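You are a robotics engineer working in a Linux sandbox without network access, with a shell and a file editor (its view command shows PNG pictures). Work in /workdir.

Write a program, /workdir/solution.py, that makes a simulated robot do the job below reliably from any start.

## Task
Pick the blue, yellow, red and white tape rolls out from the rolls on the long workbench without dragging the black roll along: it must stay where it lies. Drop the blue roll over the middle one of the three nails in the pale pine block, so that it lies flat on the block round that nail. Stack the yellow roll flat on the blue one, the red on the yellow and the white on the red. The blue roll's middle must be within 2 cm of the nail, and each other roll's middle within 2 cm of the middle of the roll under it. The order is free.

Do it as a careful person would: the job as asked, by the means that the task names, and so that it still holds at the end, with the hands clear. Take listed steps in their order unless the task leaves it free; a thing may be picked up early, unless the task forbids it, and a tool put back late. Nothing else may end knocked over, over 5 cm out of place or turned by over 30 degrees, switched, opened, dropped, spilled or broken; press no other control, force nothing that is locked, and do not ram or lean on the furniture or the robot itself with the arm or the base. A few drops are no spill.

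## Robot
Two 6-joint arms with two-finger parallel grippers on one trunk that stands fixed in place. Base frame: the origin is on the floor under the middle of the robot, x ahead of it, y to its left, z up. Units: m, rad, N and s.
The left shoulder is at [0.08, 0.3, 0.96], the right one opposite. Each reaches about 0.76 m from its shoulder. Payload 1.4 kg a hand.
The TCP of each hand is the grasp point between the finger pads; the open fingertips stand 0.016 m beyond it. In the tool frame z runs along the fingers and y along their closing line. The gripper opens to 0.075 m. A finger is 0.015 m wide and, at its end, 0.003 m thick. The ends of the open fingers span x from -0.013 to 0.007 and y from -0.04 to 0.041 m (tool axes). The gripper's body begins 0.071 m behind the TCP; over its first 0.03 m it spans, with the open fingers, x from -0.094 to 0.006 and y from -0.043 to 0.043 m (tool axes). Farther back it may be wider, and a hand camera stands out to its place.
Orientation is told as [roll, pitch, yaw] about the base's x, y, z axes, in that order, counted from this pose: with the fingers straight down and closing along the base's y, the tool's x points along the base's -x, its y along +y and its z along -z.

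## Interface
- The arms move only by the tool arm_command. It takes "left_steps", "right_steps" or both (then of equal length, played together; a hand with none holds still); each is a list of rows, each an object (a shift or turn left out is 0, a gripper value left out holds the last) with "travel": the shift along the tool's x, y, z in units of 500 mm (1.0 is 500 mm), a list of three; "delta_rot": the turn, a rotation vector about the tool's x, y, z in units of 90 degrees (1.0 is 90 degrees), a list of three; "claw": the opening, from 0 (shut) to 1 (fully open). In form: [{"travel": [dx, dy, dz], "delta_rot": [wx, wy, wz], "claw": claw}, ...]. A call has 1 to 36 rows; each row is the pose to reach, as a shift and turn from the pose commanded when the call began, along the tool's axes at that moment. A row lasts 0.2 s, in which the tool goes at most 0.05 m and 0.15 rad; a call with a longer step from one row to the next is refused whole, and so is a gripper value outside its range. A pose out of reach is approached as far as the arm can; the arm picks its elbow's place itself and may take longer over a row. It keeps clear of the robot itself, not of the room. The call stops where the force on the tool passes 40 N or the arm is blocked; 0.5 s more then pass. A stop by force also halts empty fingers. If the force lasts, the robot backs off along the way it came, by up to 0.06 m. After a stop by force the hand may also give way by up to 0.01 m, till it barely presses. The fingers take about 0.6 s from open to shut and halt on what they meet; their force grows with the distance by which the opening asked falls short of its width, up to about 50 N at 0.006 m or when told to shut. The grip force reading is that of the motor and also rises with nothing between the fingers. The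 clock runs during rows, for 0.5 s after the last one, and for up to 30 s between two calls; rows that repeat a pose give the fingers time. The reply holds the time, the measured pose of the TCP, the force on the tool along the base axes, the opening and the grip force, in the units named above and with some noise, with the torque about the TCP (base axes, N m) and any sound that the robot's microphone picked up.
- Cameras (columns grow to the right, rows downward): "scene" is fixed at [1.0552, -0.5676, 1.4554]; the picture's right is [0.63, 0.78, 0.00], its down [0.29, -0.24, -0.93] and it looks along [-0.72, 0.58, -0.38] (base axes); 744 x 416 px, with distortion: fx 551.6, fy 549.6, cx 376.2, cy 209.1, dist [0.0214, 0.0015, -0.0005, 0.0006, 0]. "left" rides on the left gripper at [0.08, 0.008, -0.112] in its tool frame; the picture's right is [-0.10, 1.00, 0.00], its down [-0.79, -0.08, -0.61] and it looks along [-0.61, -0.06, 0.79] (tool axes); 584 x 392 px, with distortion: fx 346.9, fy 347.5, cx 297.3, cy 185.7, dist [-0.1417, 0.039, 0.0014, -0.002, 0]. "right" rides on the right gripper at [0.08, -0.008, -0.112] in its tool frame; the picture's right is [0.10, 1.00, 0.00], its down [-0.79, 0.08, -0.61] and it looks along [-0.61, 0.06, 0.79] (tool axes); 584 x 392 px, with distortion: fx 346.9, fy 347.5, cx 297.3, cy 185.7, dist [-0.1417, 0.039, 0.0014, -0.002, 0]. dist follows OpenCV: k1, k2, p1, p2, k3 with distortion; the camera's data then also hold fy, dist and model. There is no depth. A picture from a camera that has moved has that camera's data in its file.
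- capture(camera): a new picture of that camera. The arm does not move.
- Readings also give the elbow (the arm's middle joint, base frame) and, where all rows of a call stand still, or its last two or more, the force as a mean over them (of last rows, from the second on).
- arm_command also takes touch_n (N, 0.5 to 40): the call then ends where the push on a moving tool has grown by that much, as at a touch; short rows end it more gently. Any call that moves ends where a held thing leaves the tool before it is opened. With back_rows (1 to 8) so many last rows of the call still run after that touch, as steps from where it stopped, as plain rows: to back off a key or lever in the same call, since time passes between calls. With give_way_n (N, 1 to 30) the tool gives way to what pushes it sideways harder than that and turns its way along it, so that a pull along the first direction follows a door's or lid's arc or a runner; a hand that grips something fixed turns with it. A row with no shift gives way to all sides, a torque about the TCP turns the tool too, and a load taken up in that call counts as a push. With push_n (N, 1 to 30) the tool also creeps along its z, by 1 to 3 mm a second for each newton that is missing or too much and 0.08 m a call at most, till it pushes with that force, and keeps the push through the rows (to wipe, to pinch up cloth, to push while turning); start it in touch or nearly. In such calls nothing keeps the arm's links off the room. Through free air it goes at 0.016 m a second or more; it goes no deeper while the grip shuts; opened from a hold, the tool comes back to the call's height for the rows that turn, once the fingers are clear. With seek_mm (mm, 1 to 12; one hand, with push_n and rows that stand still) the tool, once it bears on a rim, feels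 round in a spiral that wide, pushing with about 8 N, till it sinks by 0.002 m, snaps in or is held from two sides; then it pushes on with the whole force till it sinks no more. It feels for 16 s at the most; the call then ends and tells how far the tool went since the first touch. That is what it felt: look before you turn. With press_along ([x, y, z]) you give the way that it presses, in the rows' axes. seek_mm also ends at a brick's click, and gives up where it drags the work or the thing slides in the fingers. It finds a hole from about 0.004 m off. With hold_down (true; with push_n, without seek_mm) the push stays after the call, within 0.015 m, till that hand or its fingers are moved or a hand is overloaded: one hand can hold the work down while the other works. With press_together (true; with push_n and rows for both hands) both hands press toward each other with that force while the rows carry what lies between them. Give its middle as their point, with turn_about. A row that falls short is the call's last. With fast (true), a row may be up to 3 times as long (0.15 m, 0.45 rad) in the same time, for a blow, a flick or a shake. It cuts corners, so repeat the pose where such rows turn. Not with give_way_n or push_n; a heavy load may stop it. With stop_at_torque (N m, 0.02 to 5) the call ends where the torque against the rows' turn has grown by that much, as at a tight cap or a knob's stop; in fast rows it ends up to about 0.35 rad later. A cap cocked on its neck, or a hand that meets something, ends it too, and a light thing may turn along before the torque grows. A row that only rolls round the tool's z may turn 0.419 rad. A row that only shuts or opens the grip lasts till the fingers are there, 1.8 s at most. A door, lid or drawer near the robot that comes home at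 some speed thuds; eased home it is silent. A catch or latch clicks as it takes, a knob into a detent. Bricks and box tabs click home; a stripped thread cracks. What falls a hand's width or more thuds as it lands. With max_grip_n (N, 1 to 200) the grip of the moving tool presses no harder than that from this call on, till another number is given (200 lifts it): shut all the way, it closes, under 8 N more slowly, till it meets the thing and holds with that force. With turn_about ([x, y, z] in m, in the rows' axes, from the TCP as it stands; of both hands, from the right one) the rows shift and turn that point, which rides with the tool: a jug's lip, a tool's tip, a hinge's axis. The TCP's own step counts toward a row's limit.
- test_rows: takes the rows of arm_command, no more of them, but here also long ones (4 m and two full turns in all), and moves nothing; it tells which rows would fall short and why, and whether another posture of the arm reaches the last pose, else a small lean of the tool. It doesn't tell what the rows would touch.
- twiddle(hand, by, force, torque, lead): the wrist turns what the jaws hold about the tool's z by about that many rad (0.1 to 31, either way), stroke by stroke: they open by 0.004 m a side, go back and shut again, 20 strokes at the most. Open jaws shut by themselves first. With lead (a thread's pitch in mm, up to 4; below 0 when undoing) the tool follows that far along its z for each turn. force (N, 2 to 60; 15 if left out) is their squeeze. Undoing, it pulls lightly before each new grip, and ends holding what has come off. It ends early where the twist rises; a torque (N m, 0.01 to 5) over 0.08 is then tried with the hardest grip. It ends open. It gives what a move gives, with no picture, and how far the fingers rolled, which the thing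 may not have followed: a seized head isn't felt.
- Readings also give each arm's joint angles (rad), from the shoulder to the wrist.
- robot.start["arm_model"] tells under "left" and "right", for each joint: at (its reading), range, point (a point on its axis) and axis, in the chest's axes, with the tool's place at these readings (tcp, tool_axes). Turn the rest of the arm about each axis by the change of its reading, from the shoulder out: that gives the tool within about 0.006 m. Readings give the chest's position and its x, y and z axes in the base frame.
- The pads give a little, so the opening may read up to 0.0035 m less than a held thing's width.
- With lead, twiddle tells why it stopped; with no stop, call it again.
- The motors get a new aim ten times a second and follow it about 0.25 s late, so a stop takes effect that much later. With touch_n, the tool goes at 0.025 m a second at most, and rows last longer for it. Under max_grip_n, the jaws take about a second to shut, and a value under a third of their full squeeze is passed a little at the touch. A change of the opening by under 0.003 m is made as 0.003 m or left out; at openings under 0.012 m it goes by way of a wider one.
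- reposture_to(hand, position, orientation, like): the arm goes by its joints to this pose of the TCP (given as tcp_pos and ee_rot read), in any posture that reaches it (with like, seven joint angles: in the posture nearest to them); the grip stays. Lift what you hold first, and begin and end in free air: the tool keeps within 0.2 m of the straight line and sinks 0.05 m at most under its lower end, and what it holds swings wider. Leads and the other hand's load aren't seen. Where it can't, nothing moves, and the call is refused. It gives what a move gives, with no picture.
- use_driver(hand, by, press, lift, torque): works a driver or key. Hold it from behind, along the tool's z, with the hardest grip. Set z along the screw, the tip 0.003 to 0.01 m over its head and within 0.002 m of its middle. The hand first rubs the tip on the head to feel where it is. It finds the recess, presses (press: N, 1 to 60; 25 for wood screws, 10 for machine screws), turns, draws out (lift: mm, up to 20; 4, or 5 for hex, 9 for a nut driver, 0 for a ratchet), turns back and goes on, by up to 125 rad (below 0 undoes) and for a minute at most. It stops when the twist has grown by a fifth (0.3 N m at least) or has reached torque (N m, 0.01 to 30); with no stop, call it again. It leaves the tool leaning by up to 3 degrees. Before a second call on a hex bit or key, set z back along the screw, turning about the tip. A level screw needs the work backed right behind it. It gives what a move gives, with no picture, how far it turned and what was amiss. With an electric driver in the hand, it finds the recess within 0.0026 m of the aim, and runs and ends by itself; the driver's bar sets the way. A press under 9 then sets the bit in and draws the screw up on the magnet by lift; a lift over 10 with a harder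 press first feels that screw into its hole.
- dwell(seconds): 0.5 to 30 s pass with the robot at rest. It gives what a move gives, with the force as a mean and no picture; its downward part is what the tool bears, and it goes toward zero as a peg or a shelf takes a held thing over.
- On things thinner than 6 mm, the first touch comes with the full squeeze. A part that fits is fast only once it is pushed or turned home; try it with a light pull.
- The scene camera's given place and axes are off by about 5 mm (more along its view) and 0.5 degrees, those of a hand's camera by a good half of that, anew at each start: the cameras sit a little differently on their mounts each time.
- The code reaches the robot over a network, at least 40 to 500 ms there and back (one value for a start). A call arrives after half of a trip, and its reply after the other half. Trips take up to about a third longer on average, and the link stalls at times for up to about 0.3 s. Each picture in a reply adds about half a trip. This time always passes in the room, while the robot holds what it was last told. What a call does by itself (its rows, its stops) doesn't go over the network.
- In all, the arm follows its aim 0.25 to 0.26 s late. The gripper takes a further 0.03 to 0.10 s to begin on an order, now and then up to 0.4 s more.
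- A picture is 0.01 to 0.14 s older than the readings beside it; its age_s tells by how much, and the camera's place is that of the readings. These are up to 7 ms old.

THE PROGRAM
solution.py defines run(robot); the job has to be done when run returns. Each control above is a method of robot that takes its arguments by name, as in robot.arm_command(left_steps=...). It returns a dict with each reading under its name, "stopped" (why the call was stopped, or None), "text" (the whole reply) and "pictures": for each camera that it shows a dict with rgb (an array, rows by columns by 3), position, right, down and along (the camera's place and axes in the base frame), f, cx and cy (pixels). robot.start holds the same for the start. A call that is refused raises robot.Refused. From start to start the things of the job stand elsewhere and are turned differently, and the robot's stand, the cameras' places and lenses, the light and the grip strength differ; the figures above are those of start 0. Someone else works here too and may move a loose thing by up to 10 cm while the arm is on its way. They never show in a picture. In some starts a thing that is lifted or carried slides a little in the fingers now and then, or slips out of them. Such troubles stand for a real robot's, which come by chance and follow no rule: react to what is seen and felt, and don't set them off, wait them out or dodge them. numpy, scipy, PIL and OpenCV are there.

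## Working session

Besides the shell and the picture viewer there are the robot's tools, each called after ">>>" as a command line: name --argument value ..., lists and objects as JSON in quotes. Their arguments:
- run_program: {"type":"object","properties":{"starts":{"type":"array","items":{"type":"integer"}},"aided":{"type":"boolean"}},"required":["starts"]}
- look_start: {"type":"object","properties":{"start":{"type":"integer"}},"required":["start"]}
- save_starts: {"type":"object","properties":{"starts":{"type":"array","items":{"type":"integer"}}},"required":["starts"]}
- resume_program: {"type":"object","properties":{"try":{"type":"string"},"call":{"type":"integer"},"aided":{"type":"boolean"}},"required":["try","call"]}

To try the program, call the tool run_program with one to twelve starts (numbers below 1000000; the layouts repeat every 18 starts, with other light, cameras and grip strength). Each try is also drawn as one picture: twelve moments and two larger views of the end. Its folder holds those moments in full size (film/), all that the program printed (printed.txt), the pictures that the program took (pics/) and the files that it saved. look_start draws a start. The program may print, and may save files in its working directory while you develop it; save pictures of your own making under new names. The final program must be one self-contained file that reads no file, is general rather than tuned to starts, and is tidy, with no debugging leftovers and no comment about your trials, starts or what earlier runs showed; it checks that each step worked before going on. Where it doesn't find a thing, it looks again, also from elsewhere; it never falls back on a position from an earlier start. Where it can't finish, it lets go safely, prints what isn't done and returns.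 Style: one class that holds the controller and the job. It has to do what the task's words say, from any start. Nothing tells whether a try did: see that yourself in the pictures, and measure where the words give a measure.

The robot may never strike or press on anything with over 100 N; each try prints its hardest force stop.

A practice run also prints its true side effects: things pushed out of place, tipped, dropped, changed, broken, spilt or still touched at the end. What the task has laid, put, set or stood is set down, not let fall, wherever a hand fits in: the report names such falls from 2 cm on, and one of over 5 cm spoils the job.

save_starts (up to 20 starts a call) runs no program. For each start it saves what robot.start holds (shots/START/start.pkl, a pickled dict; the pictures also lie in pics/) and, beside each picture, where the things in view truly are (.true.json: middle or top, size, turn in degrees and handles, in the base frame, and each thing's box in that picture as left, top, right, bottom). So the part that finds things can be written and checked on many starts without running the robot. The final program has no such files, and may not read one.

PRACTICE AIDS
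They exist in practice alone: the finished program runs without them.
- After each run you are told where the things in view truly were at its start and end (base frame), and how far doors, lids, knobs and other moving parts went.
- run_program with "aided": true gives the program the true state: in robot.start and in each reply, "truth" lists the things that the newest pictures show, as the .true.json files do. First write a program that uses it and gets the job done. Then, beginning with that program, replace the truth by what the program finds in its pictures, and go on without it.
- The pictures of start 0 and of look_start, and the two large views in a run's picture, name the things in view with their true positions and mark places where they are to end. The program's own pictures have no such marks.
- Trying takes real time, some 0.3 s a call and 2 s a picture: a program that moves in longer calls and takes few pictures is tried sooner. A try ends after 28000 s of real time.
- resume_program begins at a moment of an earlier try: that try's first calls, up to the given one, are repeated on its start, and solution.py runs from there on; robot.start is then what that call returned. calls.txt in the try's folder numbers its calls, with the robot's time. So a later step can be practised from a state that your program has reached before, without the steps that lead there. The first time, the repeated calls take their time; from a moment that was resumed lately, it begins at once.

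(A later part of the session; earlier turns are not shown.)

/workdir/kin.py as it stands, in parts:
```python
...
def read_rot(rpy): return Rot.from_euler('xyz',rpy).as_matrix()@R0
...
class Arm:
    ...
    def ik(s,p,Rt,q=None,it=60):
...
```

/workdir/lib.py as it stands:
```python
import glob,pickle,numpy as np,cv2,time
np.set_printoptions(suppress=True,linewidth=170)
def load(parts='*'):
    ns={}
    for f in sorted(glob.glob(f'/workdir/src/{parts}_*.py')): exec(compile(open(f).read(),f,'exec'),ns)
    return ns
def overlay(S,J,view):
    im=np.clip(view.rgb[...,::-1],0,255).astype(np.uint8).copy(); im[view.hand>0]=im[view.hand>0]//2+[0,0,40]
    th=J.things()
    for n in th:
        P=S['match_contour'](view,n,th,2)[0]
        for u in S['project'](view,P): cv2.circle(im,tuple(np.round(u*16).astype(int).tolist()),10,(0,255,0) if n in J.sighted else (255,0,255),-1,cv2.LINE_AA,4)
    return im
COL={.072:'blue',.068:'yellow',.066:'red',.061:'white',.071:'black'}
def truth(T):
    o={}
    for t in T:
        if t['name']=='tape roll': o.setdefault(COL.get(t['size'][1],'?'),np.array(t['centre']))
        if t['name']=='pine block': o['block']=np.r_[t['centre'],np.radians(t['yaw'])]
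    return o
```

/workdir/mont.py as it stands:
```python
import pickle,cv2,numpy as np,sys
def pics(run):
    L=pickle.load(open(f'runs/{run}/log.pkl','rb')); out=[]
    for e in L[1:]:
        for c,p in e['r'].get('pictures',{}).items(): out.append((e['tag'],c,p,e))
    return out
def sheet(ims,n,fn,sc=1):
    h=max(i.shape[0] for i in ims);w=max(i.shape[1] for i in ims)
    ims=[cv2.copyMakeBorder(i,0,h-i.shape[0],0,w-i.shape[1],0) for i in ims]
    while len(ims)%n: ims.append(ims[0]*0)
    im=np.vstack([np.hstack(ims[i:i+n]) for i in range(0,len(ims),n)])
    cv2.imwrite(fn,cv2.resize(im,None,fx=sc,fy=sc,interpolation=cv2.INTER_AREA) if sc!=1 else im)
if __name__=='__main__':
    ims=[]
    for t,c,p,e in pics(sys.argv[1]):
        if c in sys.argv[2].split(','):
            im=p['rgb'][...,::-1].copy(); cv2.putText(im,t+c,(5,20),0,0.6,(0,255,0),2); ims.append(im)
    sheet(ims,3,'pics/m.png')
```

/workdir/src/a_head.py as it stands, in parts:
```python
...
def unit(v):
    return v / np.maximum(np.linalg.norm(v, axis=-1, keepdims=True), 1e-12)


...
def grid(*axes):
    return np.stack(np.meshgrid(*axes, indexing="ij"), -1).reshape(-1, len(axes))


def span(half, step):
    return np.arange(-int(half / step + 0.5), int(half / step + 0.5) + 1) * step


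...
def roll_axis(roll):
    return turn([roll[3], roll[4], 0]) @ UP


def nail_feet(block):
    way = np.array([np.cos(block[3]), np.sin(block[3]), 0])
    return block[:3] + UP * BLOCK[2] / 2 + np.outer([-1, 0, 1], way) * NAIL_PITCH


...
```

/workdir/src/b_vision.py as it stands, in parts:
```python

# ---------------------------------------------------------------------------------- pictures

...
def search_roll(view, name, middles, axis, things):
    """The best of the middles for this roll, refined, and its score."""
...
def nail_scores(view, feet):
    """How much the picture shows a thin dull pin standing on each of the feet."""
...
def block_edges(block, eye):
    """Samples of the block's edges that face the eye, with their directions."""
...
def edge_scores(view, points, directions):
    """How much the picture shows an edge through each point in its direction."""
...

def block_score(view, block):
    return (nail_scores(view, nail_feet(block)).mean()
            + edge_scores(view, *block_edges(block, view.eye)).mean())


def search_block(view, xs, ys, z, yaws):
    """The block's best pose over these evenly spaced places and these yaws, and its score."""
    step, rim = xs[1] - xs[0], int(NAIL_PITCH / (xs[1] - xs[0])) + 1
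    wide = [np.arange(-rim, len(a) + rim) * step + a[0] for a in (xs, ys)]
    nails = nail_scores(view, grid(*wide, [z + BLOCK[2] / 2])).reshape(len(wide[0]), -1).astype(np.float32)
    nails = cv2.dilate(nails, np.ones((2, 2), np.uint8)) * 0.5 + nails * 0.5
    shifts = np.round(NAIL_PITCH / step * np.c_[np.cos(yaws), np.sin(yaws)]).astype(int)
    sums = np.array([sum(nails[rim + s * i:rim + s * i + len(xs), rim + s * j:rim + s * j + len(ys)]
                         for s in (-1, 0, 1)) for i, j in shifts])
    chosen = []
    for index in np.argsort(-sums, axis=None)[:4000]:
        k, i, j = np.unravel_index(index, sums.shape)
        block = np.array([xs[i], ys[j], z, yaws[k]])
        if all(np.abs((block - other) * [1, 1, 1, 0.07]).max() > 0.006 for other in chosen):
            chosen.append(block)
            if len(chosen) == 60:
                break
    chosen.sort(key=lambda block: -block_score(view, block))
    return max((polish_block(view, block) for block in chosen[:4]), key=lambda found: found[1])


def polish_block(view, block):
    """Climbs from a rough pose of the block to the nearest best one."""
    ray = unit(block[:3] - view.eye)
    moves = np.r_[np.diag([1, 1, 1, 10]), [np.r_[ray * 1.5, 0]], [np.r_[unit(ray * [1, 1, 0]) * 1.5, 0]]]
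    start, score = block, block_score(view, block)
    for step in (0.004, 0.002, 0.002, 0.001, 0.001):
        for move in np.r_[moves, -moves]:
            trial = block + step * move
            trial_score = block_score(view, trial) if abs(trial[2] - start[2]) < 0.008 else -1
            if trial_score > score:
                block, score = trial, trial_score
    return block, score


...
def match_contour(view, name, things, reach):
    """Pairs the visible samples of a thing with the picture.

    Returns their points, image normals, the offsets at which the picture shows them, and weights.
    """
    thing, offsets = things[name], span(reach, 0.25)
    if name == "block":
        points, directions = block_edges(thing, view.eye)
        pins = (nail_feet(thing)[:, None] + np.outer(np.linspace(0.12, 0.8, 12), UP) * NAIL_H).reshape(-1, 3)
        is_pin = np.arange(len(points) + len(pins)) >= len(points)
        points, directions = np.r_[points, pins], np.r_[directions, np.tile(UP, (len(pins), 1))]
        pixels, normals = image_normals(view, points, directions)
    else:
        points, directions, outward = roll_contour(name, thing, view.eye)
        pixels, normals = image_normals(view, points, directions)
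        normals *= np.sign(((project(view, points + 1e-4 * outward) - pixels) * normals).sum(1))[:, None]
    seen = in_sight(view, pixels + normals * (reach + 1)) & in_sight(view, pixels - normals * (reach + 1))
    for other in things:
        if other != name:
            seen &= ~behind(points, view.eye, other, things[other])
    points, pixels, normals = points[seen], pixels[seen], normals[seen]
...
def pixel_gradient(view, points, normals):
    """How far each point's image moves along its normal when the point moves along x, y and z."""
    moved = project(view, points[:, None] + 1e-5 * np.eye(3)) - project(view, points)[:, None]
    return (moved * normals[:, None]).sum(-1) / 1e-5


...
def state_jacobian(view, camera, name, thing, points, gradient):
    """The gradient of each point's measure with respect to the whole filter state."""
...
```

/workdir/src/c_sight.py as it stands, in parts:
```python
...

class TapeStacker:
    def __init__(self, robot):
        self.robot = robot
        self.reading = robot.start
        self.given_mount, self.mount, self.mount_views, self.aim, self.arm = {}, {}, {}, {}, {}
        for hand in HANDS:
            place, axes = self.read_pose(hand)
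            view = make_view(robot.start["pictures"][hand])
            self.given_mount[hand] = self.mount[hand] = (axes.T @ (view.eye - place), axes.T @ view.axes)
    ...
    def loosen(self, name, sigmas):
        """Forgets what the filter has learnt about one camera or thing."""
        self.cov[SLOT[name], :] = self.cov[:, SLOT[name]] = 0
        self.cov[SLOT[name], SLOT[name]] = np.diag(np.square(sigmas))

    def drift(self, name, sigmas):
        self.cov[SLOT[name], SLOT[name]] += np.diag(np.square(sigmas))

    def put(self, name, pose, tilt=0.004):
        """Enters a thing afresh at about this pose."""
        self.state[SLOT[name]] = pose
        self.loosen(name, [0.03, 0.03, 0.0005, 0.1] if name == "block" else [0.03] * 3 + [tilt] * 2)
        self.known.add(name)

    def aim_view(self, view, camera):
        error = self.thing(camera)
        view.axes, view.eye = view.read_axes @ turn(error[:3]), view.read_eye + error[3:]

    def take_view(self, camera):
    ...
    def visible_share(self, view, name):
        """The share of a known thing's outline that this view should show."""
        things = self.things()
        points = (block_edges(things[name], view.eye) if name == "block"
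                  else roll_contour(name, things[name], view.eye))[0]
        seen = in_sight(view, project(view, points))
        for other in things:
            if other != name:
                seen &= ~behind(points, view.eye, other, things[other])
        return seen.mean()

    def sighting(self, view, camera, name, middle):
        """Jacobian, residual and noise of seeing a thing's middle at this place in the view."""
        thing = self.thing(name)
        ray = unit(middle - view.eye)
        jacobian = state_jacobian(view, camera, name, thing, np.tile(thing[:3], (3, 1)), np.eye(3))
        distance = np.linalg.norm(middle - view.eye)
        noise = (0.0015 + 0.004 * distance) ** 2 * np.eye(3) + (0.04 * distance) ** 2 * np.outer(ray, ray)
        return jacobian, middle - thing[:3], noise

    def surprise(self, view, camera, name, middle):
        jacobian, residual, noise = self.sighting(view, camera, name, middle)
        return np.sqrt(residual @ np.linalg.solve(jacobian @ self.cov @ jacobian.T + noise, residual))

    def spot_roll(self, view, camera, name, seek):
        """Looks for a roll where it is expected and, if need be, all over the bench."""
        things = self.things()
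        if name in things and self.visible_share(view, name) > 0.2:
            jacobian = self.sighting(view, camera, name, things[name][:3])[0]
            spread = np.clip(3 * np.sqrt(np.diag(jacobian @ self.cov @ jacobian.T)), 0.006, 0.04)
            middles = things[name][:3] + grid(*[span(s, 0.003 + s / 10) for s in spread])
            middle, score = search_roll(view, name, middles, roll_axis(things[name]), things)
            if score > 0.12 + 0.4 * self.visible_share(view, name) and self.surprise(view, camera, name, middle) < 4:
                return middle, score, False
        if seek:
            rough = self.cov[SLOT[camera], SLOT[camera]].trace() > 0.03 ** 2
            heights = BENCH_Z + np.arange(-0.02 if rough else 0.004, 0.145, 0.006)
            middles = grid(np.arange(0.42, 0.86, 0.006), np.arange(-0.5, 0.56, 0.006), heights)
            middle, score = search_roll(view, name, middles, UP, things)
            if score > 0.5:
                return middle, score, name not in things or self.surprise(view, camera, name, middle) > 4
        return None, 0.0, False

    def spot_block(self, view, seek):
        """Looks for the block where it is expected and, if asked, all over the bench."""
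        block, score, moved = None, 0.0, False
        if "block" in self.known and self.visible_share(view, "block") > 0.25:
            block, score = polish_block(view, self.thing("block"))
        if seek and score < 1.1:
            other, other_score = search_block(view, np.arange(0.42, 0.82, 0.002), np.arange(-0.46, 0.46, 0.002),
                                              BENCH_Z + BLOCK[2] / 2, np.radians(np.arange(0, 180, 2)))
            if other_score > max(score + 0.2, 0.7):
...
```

```bash
cd /workdir; cat > fr.py <<'E'
from kin import *
import pickle,sys
np.set_printoptions(suppress=True,precision=0,linewidth=170)
for run in ['004_start0','005_start23','005_start19','005_start34']:
    L=pickle.load(open(f'runs/{run}/log.pkl','rb'));s=L[0]['r']
    for h in('left','right'):
        A=Arm(s['arm_model'][h],np.array(s['chest position']));qp=A.at;pp=None
        for e in L[1:]:
            r=e['r']
            if 'time' not in r: continue
            p,R=e['cmd'][h]
            if pp is not None and np.allclose(p,pp): continue
            pp=p
            qc,_=A.ik(p,R,qp);qr,_=A.ik(np.array(r[h+'_tcp_pos']),read_rot(r[h+'_ee_rot']),qc)
            print(run[4:],h[0],' '.join('%+5.0f:%+3.0f'%(a,b) for a,b in zip((qc-qp)*1e3,(qc-qr)*1e3)),np.round((np.array(r[h+'_tcp_pos'])-p)*1e3))
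            qp=qc
E
python3 fr.py | head -64
```

```text
start0 l    -5: -2  -171:-10  -246:-11  +235: +6    -5: +0    +4: +1 [-1. -0. -5.]
start0 l  +542: +1  +165:+20  -484:-30  +144:+12    -0: +5    +0: -1 [-4.  2. -2.]
start0 l    +0: -0  +186:+24  -296:-37  -117: +7    -0: +7    +0: -5 [-6.  2. -2.]
start0 l  -140: +2  +155: +6  -136: -2   -19: -9    +0: +1    +0: +1 [-2.  2.  1.]
start0 l  +281: +5    -0: +2    +1: -6    -1: +6    -0: +9    +0: +3 [ 1.  0. -1.]
start0 l    +0: +4    -3: -5   +56:+20  -315:-17    -0: +4    +0: -4 [0. 1. 3.]
start0 l  -281: -7   -50: +6  +200:-13  -150: -4    -0: -5    -0: -6 [-4. -1. -3.]
start0 l    -0: -3  -203:-13  +411:+14  -242:-12    -0: -1    -0: -4 [ 1. -2. -2.]
start0 l    +0: +0   +28:+15   +73: +6   -14:-11    +0: -1    -0: -1 [-1.  1.  8.]
start0 l    -0: +1  -183: -9  +329: +6  -443: -6    -0: -0    +0: -5 [ 1.  0. -3.]
start0 l    +0: -1  +114: +9  -473: -8  +393: +4    +0: -1    +0: -3 [-2.  0.  1.]
start0 l  +281: -1  +385: +7  -382: +9   -38:-13    +0: -5    +0: -3 [-1.  1.  6.]
start0 l  -682: -1  -558: -2  +271: -7  +845: +9    -0: -5    -0: -4 [ 1.  0. -2.]
start0 r    +1: +0    -0: +0    -0: +0    +1: +0    +1: +0    +0: +0 [0. 0. 0.]
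start0 r    -1: +4  -177:-10  -258:-11  +260: +8    +5: +6    +3: +4 [-0. -0. -5.]
start0 r  +510: +5  +165:+21  -484:-40  +144:+23    -0: +3    +0: -2 [-2. -2. -4.]
start0 r    +0: +1  +186:+22  -296:-38  -117: +9    -0: +5    +0: -6 [-5. -2. -3.]
start0 r  +150: +4  +155:+11  -136:-12   -19: -5    +0: +3    +0: -1 [-2. -3.  0.]
start0 r  -300: +4    -1: +9    +1:-23    -1: +4    +0: -3    +0: -2 [-2. -3. -3.]
start0 r    +0: +6    -2: +8   +55:-16  -315: +9    -0: +3    +0: +1 [ 0. -3. -1.]
start0 r  +300: +4   -50:-14  +200:+17  -150: -4    +0: +2    +0: -0 [ 3.  1. -1.]
start0 r    +0: +3  +190:+10  -146: -3   -79:-12    +0: +3    +0: +0 [-2. -3.  2.]
start0 r    -0: +4  -435: -7  +487: +4  -227: -1    -0: +6    +0: +2 [ 2. -0. -2.]
start0 r  -300: -5   -72:-11  +227: +4  -190: -1    -0: -6    -0: +1 [ 1.  2. -3.]
start0 r  -360: -6  -101: +5  -337:-11  +997:+11    -0: -5    -0: -8 [ 0.  2. -1.]
start23 l    -4: -6  -505:-13  +182: +0  +150:+11    -8: -5    +4: +1 [ 3. -1. -3.]
start23 l    +0: -3   +45:+10  -434:-13  +180: +6    -0: -3    +0: -2 [-2. -0. -1.]
start23 l  +509:+10  +547:+28  -820:-41   +28:+19    +0: +0    +0: +3 [-0.  5.  2.]
start23 l  +127: +5   +22: +1  +234:+30  -414:-22    +0: -3    +0: -1 [0. 4. 8.]
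start23 l  -274: -1   +39:+16   -25: -8  +144: +5    -0: -3    -0: -1 [-1.  1.  6.]
start23 l  -362: -5  -618: -7  +616: +7  +106: +5    -0: -8    -0: -6 [ 3. -1.  0.]
start23 r    +0: -1    +1: -0    -1: +1    +1: -0    -1: +0    +1: +1 [0. 0. 0.]
start23 r    -2: +6  -508:-11  +182: +1  +153:+13    +9: +6    +5:+10 [ 4. -1. -2.]
start23 r    -0: +2   +45:+26  -435:-39  +180:+16    +0: +2    -0: +0 [-5. -0. -3.]
start23 r  +477: -2  +463:+13  -681: -9   -26: +4    +0: -4    -0:-12 [-2. -0.  3.]
start23 r  -150: -7   -56:-24  +155:+31   -99:-21    -0: -7    -0: -7 [ 1.  3. -2.]
start23 r  +279: +5  +338:+20  -169:-14  -327: -7    +0: -0    -0: -7 [-2. -5.  5.]
start23 r  -606: +6  -756: -5  +702: -6  +315: +5    -0: +1    +0: +2 [ 1. -2. -3.]
start19 l    +3: +2  -176:-16  -257: +1  +261: -0    -4: -3    +4: +2 [ 1.  1. -4.]
start19 l    +0: +2   +46:+11  -435:-38  +180:+28    -0: -2    +0: -0 [ 0.  1. -6.]
start19 l  +397: -1  +196: +9  -372:-11   -16: +7    -0: -4    -0: -9 [-1.  0.  0.]
start19 l  +160: +4  +218:+31  -164:-56  -106:+19    -0: -1    +0: +1 [-4.  5. -3.]
start19 l  -342: +0  -100: -7  +327:+14  -175:-16    +0: +2    +0: +3 [-1.  0.  0.]
start19 l  -216: -3  -323:-13  +216:+18  +160: +2    +0: -2    -0: -3 [ 5. -1.  2.]
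start19 r    +1: +1    +1: -0    -2: +0    +1: -0    +0: -0    +2: +1 [ 0. -0.  0.]
start19 r    +4: +6  -179: -2  -256:-14  +262: +3    +7: +1    +5: +8 [-2. -2. -4.]
start19 r    -0: +4   +46: +5  -435: -6  +180: -0    +0: +1    -0: +8 [-2. -1. -0.]
start19 r  +655: +2  +528:+26  -789:-39   +16:+19    -0: +3    -0: -6 [-2. -2.  2.]
start19 r  -132: -1    -7:+10   +21:-12   +38: +9    +0: +0    +0: -3 [-1.  0.  1.]
start19 r  +241: +1  +264:-13   +57:+41  -583:-26    -0: -2    -0: -4 [ 1. -0.  5.]
start19 r  -763: -6  -794: -4  +716: -5  +393: +7    +0:-10    +0:-10 [ 2.  1. -2.]
start34 l    -6: -1  -506: -5  +181: +2  +156: +4    -8: +0    +3: +2 [ 2. -0. -1.]
start34 l    +0: -1   +46: +6  -435: -8  +180: +7    -0: +1    +0: +1 [-0. -0. -0.]
start34 l  +577: +1  +487:+11  -643: -9  -140: +8    -0: -4    +0:-10 [-0.  1.  3.]
start34 l  +119: +1  +106:+10   +90: -5  -353: -9    -0: -5    +0: -7 [-2.  3.  2.]
start34 l  -258: +0    +3:+12   +10:-10  +144: +8    +0: +2    -0: -1 [-1.  0.  3.]
start34 l  -438: -4  -605: -6  +549: +8  +213: +4    +0: -3    -0: -7 [ 3. -1.  1.]
start34 r    +0: -0    -0: -0    -1: +1    +1: -0    +0: -0    +1: -0 [0. 0. 0.]
start34 r    +1: +2  -506: -4  +178: +0  +152: +7    +7: +3    +4: +2 [ 2.  0. -1.]
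start34 r    -0: -1   +46: +8  -435:-15  +180: +8    +0: -1    -0: -3 [-1.  0. -1.]
start34 r  +405: -1  +325: +7  -476: -6   -94: -1    -0: +1    -0: -8 [-2.  0.  1.]
start34 r  -158: -2  +137: -1  -196:+13  +111: -8    +0: +1    +0: -4 [-1.  1.  3.]
start34 r  +296: +1  +234: +6    +7: +3  -399:-10    -0: -1    -0: -5 [-2. -2.  3.]
start34 r  -543: -5  -706: -4  +670: -3  +246: +7    +0: -8    +0: -6 [ 2.  0. -2.]
```

```bash
cd /workdir; python3 - <<'E'
import re
p='src/b_vision.py';s=open(p).read()
a=s.index('def search_block');b=s.index('def polish_block')
s=s[:a]+'''def search_block(view, guess, spread):
    """The block's best pose within the spread of the guess, and its score."""
    step = 0.002
    rim = int(NAIL_PITCH / step) + 1
    xs, ys, zs, yaws = (g + span(s, d) for g, s, d in zip(guess, spread, (step, step, 0.007, 0.035)))
    wide = [np.arange(-rim, len(a) + rim) * step + a[0] for a in (xs, ys)]
    shifts = np.round(NAIL_PITCH / step * np.c_[np.cos(yaws), np.sin(yaws)]).astype(int)
    chosen = [guess]
    for z in zs:
        nails = nail_scores(view, grid(*wide, [z + BLOCK[2] / 2])).reshape(len(wide[0]), -1).astype(np.float32)
        nails += cv2.dilate(nails, np.ones((2, 2), np.uint8))
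        sums = np.array([sum(nails[rim + s * i:rim + s * i + len(xs), rim + s * j:rim + s * j + len(ys)]
                             for s in (-1, 0, 1)) for i, j in shifts])
        for _ in range(min(40, 6 + sums.size // 4000)):
            k, i, j = np.unravel_index(sums.argmax(), sums.shape)
            chosen.append(np.array([xs[i], ys[j], z, yaws[k]]))
            sums[max(k - 2, 0):k + 3, max(i - 3, 0):i + 4, max(j - 3, 0):j + 4] = -9
    chosen.sort(key=lambda block: -block_score(view, block))
    return max((polish_block(view, block) for block in chosen[:3]), key=lambda found: found[1])


'''+s[b:]
s=s.replace('''def block_score(view, block):
    return (nail_scores(view, nail_feet(block)).mean()
            + edge_scores(view, *block_edges(block, view.eye)).mean())
''','''def block_score(view, block):
    return (nail_scores(view, nail_feet(block)).mean()
            + edge_scores(view, *block_edges(block, view.eye)).mean())
''')
open(p,'w').write(s)

p='src/c_sight.py';s=open(p).read()
a=s.index('    def sighting(')
s=s[:a]+'''    def sighting(self, view, camera, name, middle):
        """Jacobian, residual and noise of seeing a thing's middle at this place in the view."""
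        thing = self.thing(name)
        ray = unit(middle - view.eye)
        jacobian = state_jacobian(view, camera, name, thing, np.tile(thing[:3], (3, 1)), np.eye(3))
        distance = np.linalg.norm(middle - view.eye)
        noise = (0.0015 + 0.004 * distance) ** 2 * np.eye(3) + (0.04 * distance) ** 2 * np.outer(ray, ray)
        return jacobian, middle - thing[:3], noise

    def surprise(self, view, camera, name, middle):
        jacobian, residual, noise = self.sighting(view, camera, name, middle)
        return np.sqrt(residual @ np.linalg.solve(jacobian @ self.cov @ jacobian.T + noise, residual))

    def spot(self, view, camera, name, scope):
        """Searches the view for a thing: where it is "expected", "nearby" or "anywhere" on the bench."""
        things = self.things()
        rough = self.cov[SLOT[camera], SLOT[camera]][0, 0] > 0.02 ** 2
        guess = things[name][:4] if scope != "anywhere" else np.array([0.64, 0.03, 0, 0])
        if scope == "expected":
            jacobian = self.sighting(view, camera, name, guess[:3])[0]
            spread = np.clip(3 * np.sqrt(np.diag(jacobian @ self.cov @ jacobian.T)), 0.006, 0.05)
        else:
            spread = np.array([0.13, 0.13, 0.024 * rough] if scope == "nearby" else [0.22, 0.52, 0.024 * rough])
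        if name == "block":
            guess[2] = BENCH_Z + BLOCK[2] / 2
            return search_block(view, guess, np.r_[spread, 0.05 + 0.1 * rough if scope == "expected" else np.pi / 2])
        if scope == "expected":
            middles = guess[:3] + grid(*[span(s, 0.003 + s / 12) for s in spread])
            return search_roll(view, name, middles, roll_axis(things[name]), things)
        heights = BENCH_Z + np.arange(0.004 - spread[2], 0.145, 0.006)
        middles = grid(guess[0] + span(spread[0], 0.006), guess[1] + span(spread[1], 0.006), heights)
        return search_roll(view, name, middles, UP, things)

    def fit(self, view, camera, name, middle):
        """One filter update from the contour of a thing seen about here; returns how well it fits."""
        prior, information = self.state.copy(), np.linalg.inv(self.cov)
        jacobian, residual, noise = self.sighting(view, camera, name, middle)
        self.state += self.cov @ jacobian.T @ np.linalg.solve(jacobian @ self.cov @ jacobian.T + noise, residual)
        for reach in (9, 7, 5, 4, 3, 2.5, 2, 2):
            self.aim_view(view, camera)
            things = self.things()
            points, normals, found, weights = match_contour(view, name, things, reach)
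            weights = weights / (1 + (found / max(0.35 * reach, 0.8)) ** 2)
            jacobian = state_jacobian(view, camera, name, things[name], points, pixel_gradient(view, points, normals))
            matrix = information + jacobian.T * weights @ jacobian / 4
            self.state += np.linalg.solve(matrix, information @ (prior - self.state) + jacobian.T @ (weights * found) / 4)
        self.cov = np.linalg.inv(matrix)
        return weights.sum() / max(len(weights), 20)

    def observe(self, view, camera, name, seek):
        """Finds one thing in the view and updates the filter; tells whether it was found."""
        share = self.visible_share(view, name) if name in self.known else 0
        scopes = ["expected"] * (share > 0.2) + ["nearby"] * (share > 0.35 and not seek) + ["anywhere"] * seek
        for scope in scopes:
            pose, score = self.spot(view, camera, name, scope)
            self.sighted.setdefault(name, []).append([scope[0], round(score, 2), round(share, 2), pose, None])
            expected = scope == "expected"
            if score < ((0.2 + 0.6 * share if expected else 0.9) if name == "block" else (0.1 + 0.25 * share if expected else 0.3)):
                continue
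            before = self.state.copy(), self.cov.copy(), set(self.known)
            if name not in self.known or self.surprise(view, camera, name, pose[:3]) > 4:
                self.put(name, pose)
            elif name == "block" and not expected:
                self.put(name, pose)
            quality = self.fit(view, camera, name, pose[:3])
            self.sighted[name][-1][-1] = quality
            found = quality > (0.3 if expected else 0.4)
            if not found:
                self.state, self.cov, self.known = before
            self.aim_view(view, camera)
            if found:
                return True
        return False

    def look(self, camera, seek=()):
        """Takes a picture and updates all that it shows; returns the names of the things seen."""
        view = self.view = self.take_view(camera)
        for name in self.known:
            self.drift(name, [0.0003, 0.0003, 0, 0.002] if name == "block" else [0.0003] * 3 + [0, 0])
        self.sighted = {}
        return {name for name in ("block", *RADIUS) if self.observe(view, camera, name, name in seek)}
'''
s=s.replace('''        self.state[SLOT[name]] = pose
        self.loosen(name, [0.03, 0.03, 0.0005, 0.1] if name == "block" else [0.03] * 3 + [tilt] * 2)
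''','''        if name == "block":
            self.state[SLOT[name]] = [pose[0], pose[1], BENCH_Z + BLOCK[2] / 2, pose[3]]
            self.loosen(name, [0.03, 0.03, 0.0005, 0.1])
        else:
            self.state[SLOT[name]] = np.r_[pose, 0, 0][:5]
            self.loosen(name, [0.03] * 3 + [tilt] * 2)
''')
s=s.replace('return seen.mean()','return float(seen.mean())')
open(p,'w').write(s)
E
cat > t_vis.py <<'E'
from lib import *
from mont import sheet
import sys
S=load('[abc]')
class R: pass
ims=[]
for s in sys.argv[1:]:
    L=pickle.load(open(f'runs/005_start{s}/log.pkl','rb'));r=R();r.start=L[0]['r'];J=S['TapeStacker'](r);T={}
    for e in L: T.update(truth(e['r'].get('truth',[])))
    for e in L[1:]:
        if 'time' in e['r']: J.reading=e['r'];continue
        if e['tag'] in('homecap',) or 'claw' in e['tag']: continue
        c=list(e['r']['pictures'])[0];r.capture=lambda camera:e['r'];t0=time.time()
        seek=[n for n in (('blue','yellow','red','block') if c=='scene' else list(S['RADIUS'])+['block']) if n not in J.known]
        J.seen=J.look(c,seek);v=J.view
        if c=='scene':
            for n in J.known-{'block'}: J.put(n,J.thing(n))
        print(s,e['tag'][:-3],c[0],'%.1fs'%(time.time()-t0),' '.join(n[:3]+('' if n in J.seen else '!')+':'+','.join(f"{x[0]}{x[1]*100:.0f}/{x[2]*100:.0f}/{(x[4] or 0)*100:.0f}"+('X' if x[3] is None or np.linalg.norm(x[3][:3]-T[n][:3])>.03 else '') for x in X) for n,X in J.sighted.items()))
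        ims.append(overlay(S,J,v)[(216 if c=='scene' else 0):][:200,-584:])
    d={n:(J.thing(n)[:3]-T[n][:3])*1e3 for n in J.known};m=np.mean(list(d.values()),0)
    print('   ERR mean',np.round(m,1),{n:np.round(x-m,1).tolist() for n,x in d.items()},'yaw %.1f'%((np.degrees(J.thing('block')[3]-T['block'][3])+90)%180-90),[len(x) for x in J.mount_views.values()])
sheet(ims[:21],3,'pics/m.png',.85)
E
sed -i 's/if n in J.sighted else/if n in J.seen else/' lib.py
python3 t_vis.py 26 19 34 23 31 18 20 35
```

```text
26 s s 1.1s blo:a170/0/60 blu:a93/0/81X yel:a62/0/62X red!:a24/0/0X
26 both l 1.4s blo:e195/100/67 blu:e86/96/94 yel:e27/55/89 red!:a22/0/0X whi:a39/0/96 bla:a40/0/82
26 block l 0.5s blo:e187/93/64 blu:e18/45/0,n37/45/92X red!:a38/0/31X
26 heap l 0.5s blo:e105/53/72 blu:e100/80/93 yel:e22/43/87 red!:a38/0/37X whi:e52/53/97 bla:e54/69/85
26 both r 0.8s blo:e133/57/71X blu:e86/84/95 yel:e56/50/90X red:a55/0/95 whi:e47/68/71 bla!:e4/31/0
26 block r 0.4s blo:e161/81/69 blu:e93/81/89 yel:e52/51/86 red:e57/51/95X whi:e48/67/72 bla!:e-7/26/0
26 heap r 0.7s blo:e44/33/48 blu:e95/100/89 yel:e62/52/81 red:e48/58/97X whi!:e23/68/0,n21/68/0 bla:e22/36/76
   ERR mean [ 1.8 12.6 -0.4] {'block': [1.2, -1.0, 0.3], 'black': [-1.0, 0.1, -0.1], 'red': [1.5, 1.4, -0.4], 'blue': [-1.0, 0.4, 0.1], 'yellow': [-0.4, -0.5, 0.0], 'white': [-0.3, -0.3, -0.0]} yaw 0.9 [3, 3]
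19 s s 0.9s blo:a170/0/66 blu:a35/0/50X yel:a43/0/76X red:a59/0/76
19 both l 1.3s blo:e169/98/63 blu:e100/69/90 yel:e35/49/84X whi:a47/0/95 bla:a34/0/78
19 block l 0.3s blo:e173/82/68 blu:e44/50/87
19 heap l 0.4s blo:e121/60/64 blu:e100/85/91 yel:e26/43/78 whi:e50/53/94 bla:e51/70/83
19 both r 0.6s blo:e148/55/72 blu:e95/80/92 yel:e51/50/84 red:e56/46/98X whi:e32/68/70 bla!:e2/30/0
19 block r 0.5s blo:e166/76/65 blu:e96/100/90 yel:e57/51/86 red:e56/64/96 whi!:e26/67/0,n27/67/0 bla!:e2/26/0
19 heap r 0.3s blu:e97/100/86 yel:e75/52/81 red:e46/55/96 whi!:e11/59/0,n10/59/0 bla:e21/36/77
   ERR mean [ 1.2 -0.5  0.3] {'black': [-1.1, -0.0, 0.3], 'yellow': [-0.4, -0.4, 0.3], 'white': [-0.4, 0.1, 0.2], 'block': [1.5, -1.5, -0.4], 'red': [0.9, 1.3, -0.7], 'blue': [-0.6, 0.6, 0.3]} yaw 0.3 [3, 3]
34 s s 0.9s blo:a149/0/47 blu:a92/0/86X yel:a43/0/73X red:a60/0/80X
34 both l 1.3s blo:e132/99/44 blu:e100/100/94 yel:e55/91/84 red!:e0/37/0X,n26/37/0X whi:a53/0/93 bla!:a22/0/0X
34 block l 0.7s blo:e148/100/38 blu:e18/32/96 red!:e2/29/0X bla!:a33/0/30X
34 heap l 0.7s blo:e126/82/42 blu:e100/87/88 yel:e53/44/88 whi:e56/52/91X bla:a50/0/62
34 both r 0.7s blo:e134/60/60 blu:e99/100/93 yel:e73/37/93 red:e50/60/98X whi:e63/65/83 bla:e25/42/82
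34 block r 0.4s blo:e141/73/56 blu:e99/100/94 yel:e75/50/97 red:e52/59/96X whi:e54/67/74 bla:e26/36/84
34 heap r 0.4s blo:e51/31/55 blu:e100/100/91 yel:e79/51/89 red:e38/48/97 whi:e65/49/83 bla:e36/45/80
   ERR mean [-0.7 -6.2  0.2] {'block': [-0.3, -0.3, -0.2], 'black': [-0.0, 0.4, -0.4], 'red': [-0.2, -0.3, -0.1], 'blue': [0.3, 0.4, 0.1], 'yellow': [0.5, -0.1, 0.2], 'white': [-0.3, -0.1, 0.4]} yaw -0.6 [3, 3]
23 s s 0.9s blo:a174/0/68 blu:a48/0/60X yel:a36/0/65X red:a64/0/73
23 both l 1.3s blo:e144/97/44 blu:e100/50/95 yel:e64/31/94 whi:a57/0/95 bla!:a22/0/0X
23 block l 0.5s blo:e148/79/47 bla!:a28/0/0X
23 heap l 0.6s blo:e155/97/44 blu:e100/100/94 yel:e59/43/93 whi:e56/52/92 bla:a60/0/74
23 both r 0.7s blo:e151/76/59 blu:e99/100/94 yel:e74/51/87 red:e34/44/89X whi:e50/68/71 bla:e27/40/78
23 block r 0.4s blo:e169/89/53 blu:e99/100/93 yel:e74/51/87 red!:e14/37/0X,n16/37/0X whi:e36/50/83 bla!:e15/33/0
23 heap r 0.4s blo:e54/23/62 blu:e100/100/90 yel:e79/51/89 red:e45/50/94 whi:e41/52/75 bla:e35/41/83
   ERR mean [1.3 3.7 0.7] {'black': [-0.3, 0.1, 0.2], 'yellow': [-0.0, -0.5, 0.5], 'white': [-0.6, -0.1, 0.5], 'block': [-0.4, -0.7, -0.8], 'red': [1.4, 0.9, -0.9], 'blue': [-0.2, 0.3, 0.4]} yaw -0.1 [3, 3]
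31 s s 1.2s blo:a197/0/71 blu:a54/0/67X yel:a47/0/75X red:a58/0/74
31 both l 1.1s blo:e183/100/62 blu:e99/59/94 whi:a45/0/81 bla!:a36/0/33X
31 block l 0.4s blo:e180/90/59 bla!:a21/0/0X
31 heap l 0.6s blo:e138/81/53 blu:e100/100/94 yel:e60/62/93 whi:e55/50/97 bla:a61/0/79
31 both r 0.6s blo:e136/58/65 blu:e99/100/94 yel:e70/50/82 red:e50/53/97 whi:e60/68/72 bla:e22/39/80
31 block r 0.4s blo:e162/73/63 blu:e99/100/93 yel:e74/51/86 red:e58/63/97X whi:e44/67/71 bla!:e12/29/0
31 heap r 0.4s blo:e56/25/69 blu:e100/100/89 yel:e79/51/87 red:e47/52/96 whi:e38/35/88 bla:e28/38/79
   ERR mean [ 0.7  0.6 -0.5] {'block': [1.4, -0.5, 0.5], 'black': [-0.7, 0.0, -0.3], 'red': [1.2, 0.9, -0.6], 'blue': [-0.9, 0.3, 0.1], 'yellow': [-0.5, -0.5, 0.2], 'white': [-0.5, -0.2, 0.2]} yaw 0.3 [3, 3]
18 s s 1.2s blo:a147/0/60 blu:a60/0/72X yel:a61/0/76X red:a54/0/72
18 both l 1.0s blo:e171/96/63 blu:e100/26/92 red!:e-60/32/0X whi!:a26/0/0 bla!:a19/0/0X
18 block l 0.7s blo:e146/63/70 whi!:a12/0/0X bla!:a26/0/0X
18 heap l 0.8s blo:e185/100/61 blu:e100/100/91 yel:e66/42/96 whi:a57/0/93 bla:a51/0/66
18 both r 0.7s blo:e137/73/58 blu:e99/100/94 yel:e69/50/84 red:e50/53/96X whi:e67/66/79 bla!:e19/39/0,n19/39/0
18 block r 0.4s blo:e150/85/52 blu:e97/100/95 yel:e72/51/84 red:e55/55/94X whi:e50/51/88 bla:e18/32/92
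18 heap r 0.1s blu:e99/100/87 yel:e79/50/86 red:e45/52/98 whi:e44/43/82 bla:e36/38/84
   ERR mean [-0.9  6.2  0.6] {'black': [-0.2, 0.6, -0.2], 'yellow': [-0.1, -0.4, 0.4], 'white': [-0.6, -0.3, 0.7], 'block': [0.4, -1.2, -0.7], 'red': [1.0, 1.1, -0.6], 'blue': [-0.5, 0.2, 0.4]} yaw -0.3 [3, 3]
20 s s 0.9s blo:a181/0/71 blu:a51/0/54X yel:a59/0/61X red:a35/0/69
20 both l 1.3s blo:e154/100/45 yel:e64/32/32 red!:e-43/48/0X,n23/48/0X whi:a51/0/93 bla!:a30/0/34X
20 block l 0.6s blo:e150/91/46 bla!:a23/0/0X
20 heap l 0.7s blo:e110/66/47 blu:e87/58/92 yel:e63/44/89 whi:e57/51/93 bla:a52/0/66
20 both r 0.7s blo:e124/58/64 blu:e99/100/94 yel:e76/51/95 red:e53/60/97X whi:e57/68/83 bla:e26/42/82
20 block r 0.4s blo:e157/78/60 blu:e98/100/95 yel:e76/51/94 red:e59/59/97X whi:e49/67/79 bla:e20/35/85
20 heap r 0.4s blo:e60/29/56 blu:e99/100/90 yel:e80/51/93 red:e41/51/96 whi:e28/69/64 bla:e37/43/83
   ERR mean [1.2 2.  0.9] {'block': [1.0, -1.0, -1.0], 'black': [-0.6, 0.8, 0.1], 'red': [-0.1, 0.2, -0.1], 'blue': [-0.1, 0.3, 0.4], 'yellow': [0.1, -0.3, 0.4], 'white': [-0.3, -0.0, 0.3]} yaw 0.6 [3, 3]
35 s s 1.1s blo:a180/0/65 blu:a43/0/54X yel:a61/0/70X red:a60/0/80
35 both l 1.4s blo:e175/100/62 blu:e100/31/92 whi:a38/0/70 bla!:a20/0/0X
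35 block l 0.7s blo:e159/74/66 bla!:a24/0/0X
35 heap l 1.2s blo:e153/69/62 blu:e100/100/93 yel:e56/54/95 whi:e59/52/94 bla:a55/0/75
35 both r 0.7s blo:e137/64/64 blu:e99/100/92 yel:e71/49/87 red:e52/50/96X whi:e64/68/81 bla!:e16/39/0,n18/39/0X
35 block r 0.4s blo:e154/75/58 blu:e98/100/93 yel:e73/51/90 red:e58/62/97X whi:e52/68/74 bla:e19/35/82
35 heap r 0.2s blu:e98/100/87 yel:e79/51/85 red:e49/53/97 whi:e47/42/81 bla:e32/39/79
   ERR mean [ 1.7  8.5 -0. ] {'black': [-1.1, 0.2, 0.2], 'yellow': [-0.4, -0.3, 0.4], 'white': [-0.7, -0.3, 0.4], 'block': [1.1, -1.6, 0.0], 'red': [1.8, 1.5, -1.3], 'blue': [-0.7, 0.4, 0.3]} yaw 0.1 [3, 3]
```

```bash
cd /workdir; cat > t_v2.py <<'E'
from lib import *
from mont import sheet
import sys
S=load('[abc]')
class R: pass
ims=[]
for s in sys.argv[1:]:
    L=pickle.load(open(f'runs/005_start{s}/log.pkl','rb'));r=R();r.start=L[0]['r'];J=S['TapeStacker'](r);T={}
    for e in L: T.update(truth(e['r'].get('truth',[])))
    for e in L[1:]:
        if 'time' in e['r']: J.reading=e['r'];continue
        if e['tag'] in('homecap',) or 'claw' in e['tag']: continue
        c=list(e['r']['pictures'])[0];r.capture=lambda camera:e['r'];t0=time.time()
        seek=[n for n in (('blue','yellow','red','block') if c=='scene' else list(S['RADIUS'])+['block']) if n not in J.known]
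        J.seen=J.look(c,seek);v=J.view
        if c=='scene':
            for n in J.known-{'block'}: J.put(n,J.thing(n))
        print(s,e['tag'],c,{n:np.round((J.thing(n)[:3]-T[n][:3])*1e3).tolist() for n in J.known})
        u=S['project'](v,T['yellow']).astype(int);im=overlay(S,J,v);im=cv2.copyMakeBorder(im,150,150,150,150,0)
        k=45 if c=='scene' else 90
        ims.append(cv2.resize(im[u[1]+150-k*2//3:u[1]+150+k*2//3,u[0]+150-k:u[0]+150+k],(360,240),interpolation=cv2.INTER_CUBIC))
sheet(ims,4,'pics/m.png',1)
E
python3 t_v2.py 35 19
```

```text
35 scap scene {'blue': [-25.0, 54.0, -15.0], 'yellow': [-25.0, 53.0, -16.0], 'block': [-4.0, 16.0, -0.0], 'red': [-2.0, 15.0, 2.0]}
35 bothcap left {'red': [-2.0, 15.0, 2.0], 'block': [2.0, 9.0, -0.0], 'white': [-3.0, 12.0, 3.0], 'blue': [0.0, 11.0, -0.0], 'yellow': [-25.0, 53.0, -16.0]}
35 blockcap left {'red': [-2.0, 15.0, 2.0], 'block': [2.0, 9.0, -0.0], 'white': [-3.0, 12.0, 3.0], 'blue': [-0.0, 12.0, 0.0], 'yellow': [-25.0, 53.0, -16.0]}
35 heapcap left {'red': [-2.0, 15.0, 2.0], 'block': [1.0, 11.0, -0.0], 'white': [-0.0, 12.0, -0.0], 'blue': [-1.0, 13.0, -0.0], 'yellow': [-1.0, 13.0, 1.0], 'black': [-2.0, 13.0, 0.0]}
35 bothcap right {'red': [4.0, 11.0, -2.0], 'block': [3.0, 7.0, -0.0], 'white': [1.0, 8.0, 0.0], 'blue': [1.0, 9.0, 0.0], 'yellow': [1.0, 8.0, 0.0], 'black': [-1.0, 9.0, 0.0]}
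35 blockcap right {'red': [3.0, 10.0, -2.0], 'block': [3.0, 7.0, -0.0], 'white': [1.0, 8.0, 0.0], 'blue': [1.0, 9.0, 0.0], 'yellow': [1.0, 8.0, 0.0], 'black': [0.0, 9.0, -0.0]}
35 heapcap right {'red': [4.0, 10.0, -1.0], 'block': [3.0, 7.0, -0.0], 'white': [1.0, 8.0, 0.0], 'blue': [1.0, 9.0, 0.0], 'yellow': [1.0, 8.0, 0.0], 'black': [1.0, 9.0, 0.0]}
19 scap scene {'blue': [-28.0, 34.0, -23.0], 'yellow': [-26.0, 30.0, -22.0], 'block': [-6.0, -9.0, -0.0], 'red': [-12.0, 4.0, -7.0]}
19 bothcap left {'red': [-12.0, 4.0, -7.0], 'block': [-0.0, -4.0, -0.0], 'white': [-3.0, -3.0, 2.0], 'blue': [-2.0, -3.0, 1.0], 'yellow': [-4.0, -3.0, 3.0], 'black': [0.0, -3.0, -1.0]}
19 blockcap left {'red': [-12.0, 4.0, -7.0], 'block': [-0.0, -4.0, -0.0], 'white': [-3.0, -3.0, 2.0], 'blue': [-1.0, -3.0, -0.0], 'yellow': [-4.0, -3.0, 3.0], 'black': [0.0, -3.0, -2.0]}
19 heapcap left {'red': [-12.0, 4.0, -7.0], 'block': [0.0, -4.0, -0.0], 'white': [-2.0, -2.0, 0.0], 'blue': [-2.0, -2.0, 0.0], 'yellow': [-3.0, -2.0, 2.0], 'black': [-1.0, -3.0, -1.0]}
19 bothcap right {'red': [4.0, 2.0, -2.0], 'block': [3.0, -2.0, -0.0], 'white': [0.0, -1.0, 0.0], 'blue': [0.0, -0.0, -0.0], 'yellow': [1.0, -1.0, 0.0], 'black': [1.0, -1.0, -1.0]}
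19 blockcap right {'red': [3.0, 2.0, -2.0], 'block': [3.0, -2.0, -0.0], 'white': [1.0, -1.0, 0.0], 'blue': [0.0, -0.0, 0.0], 'yellow': [1.0, -1.0, 0.0], 'black': [1.0, -1.0, -1.0]}
19 heapcap right {'red': [2.0, 1.0, -0.0], 'block': [3.0, -2.0, -0.0], 'white': [1.0, -0.0, 1.0], 'blue': [1.0, 0.0, 1.0], 'yellow': [1.0, -1.0, 1.0], 'black': [0.0, -0.0, 1.0]}
```

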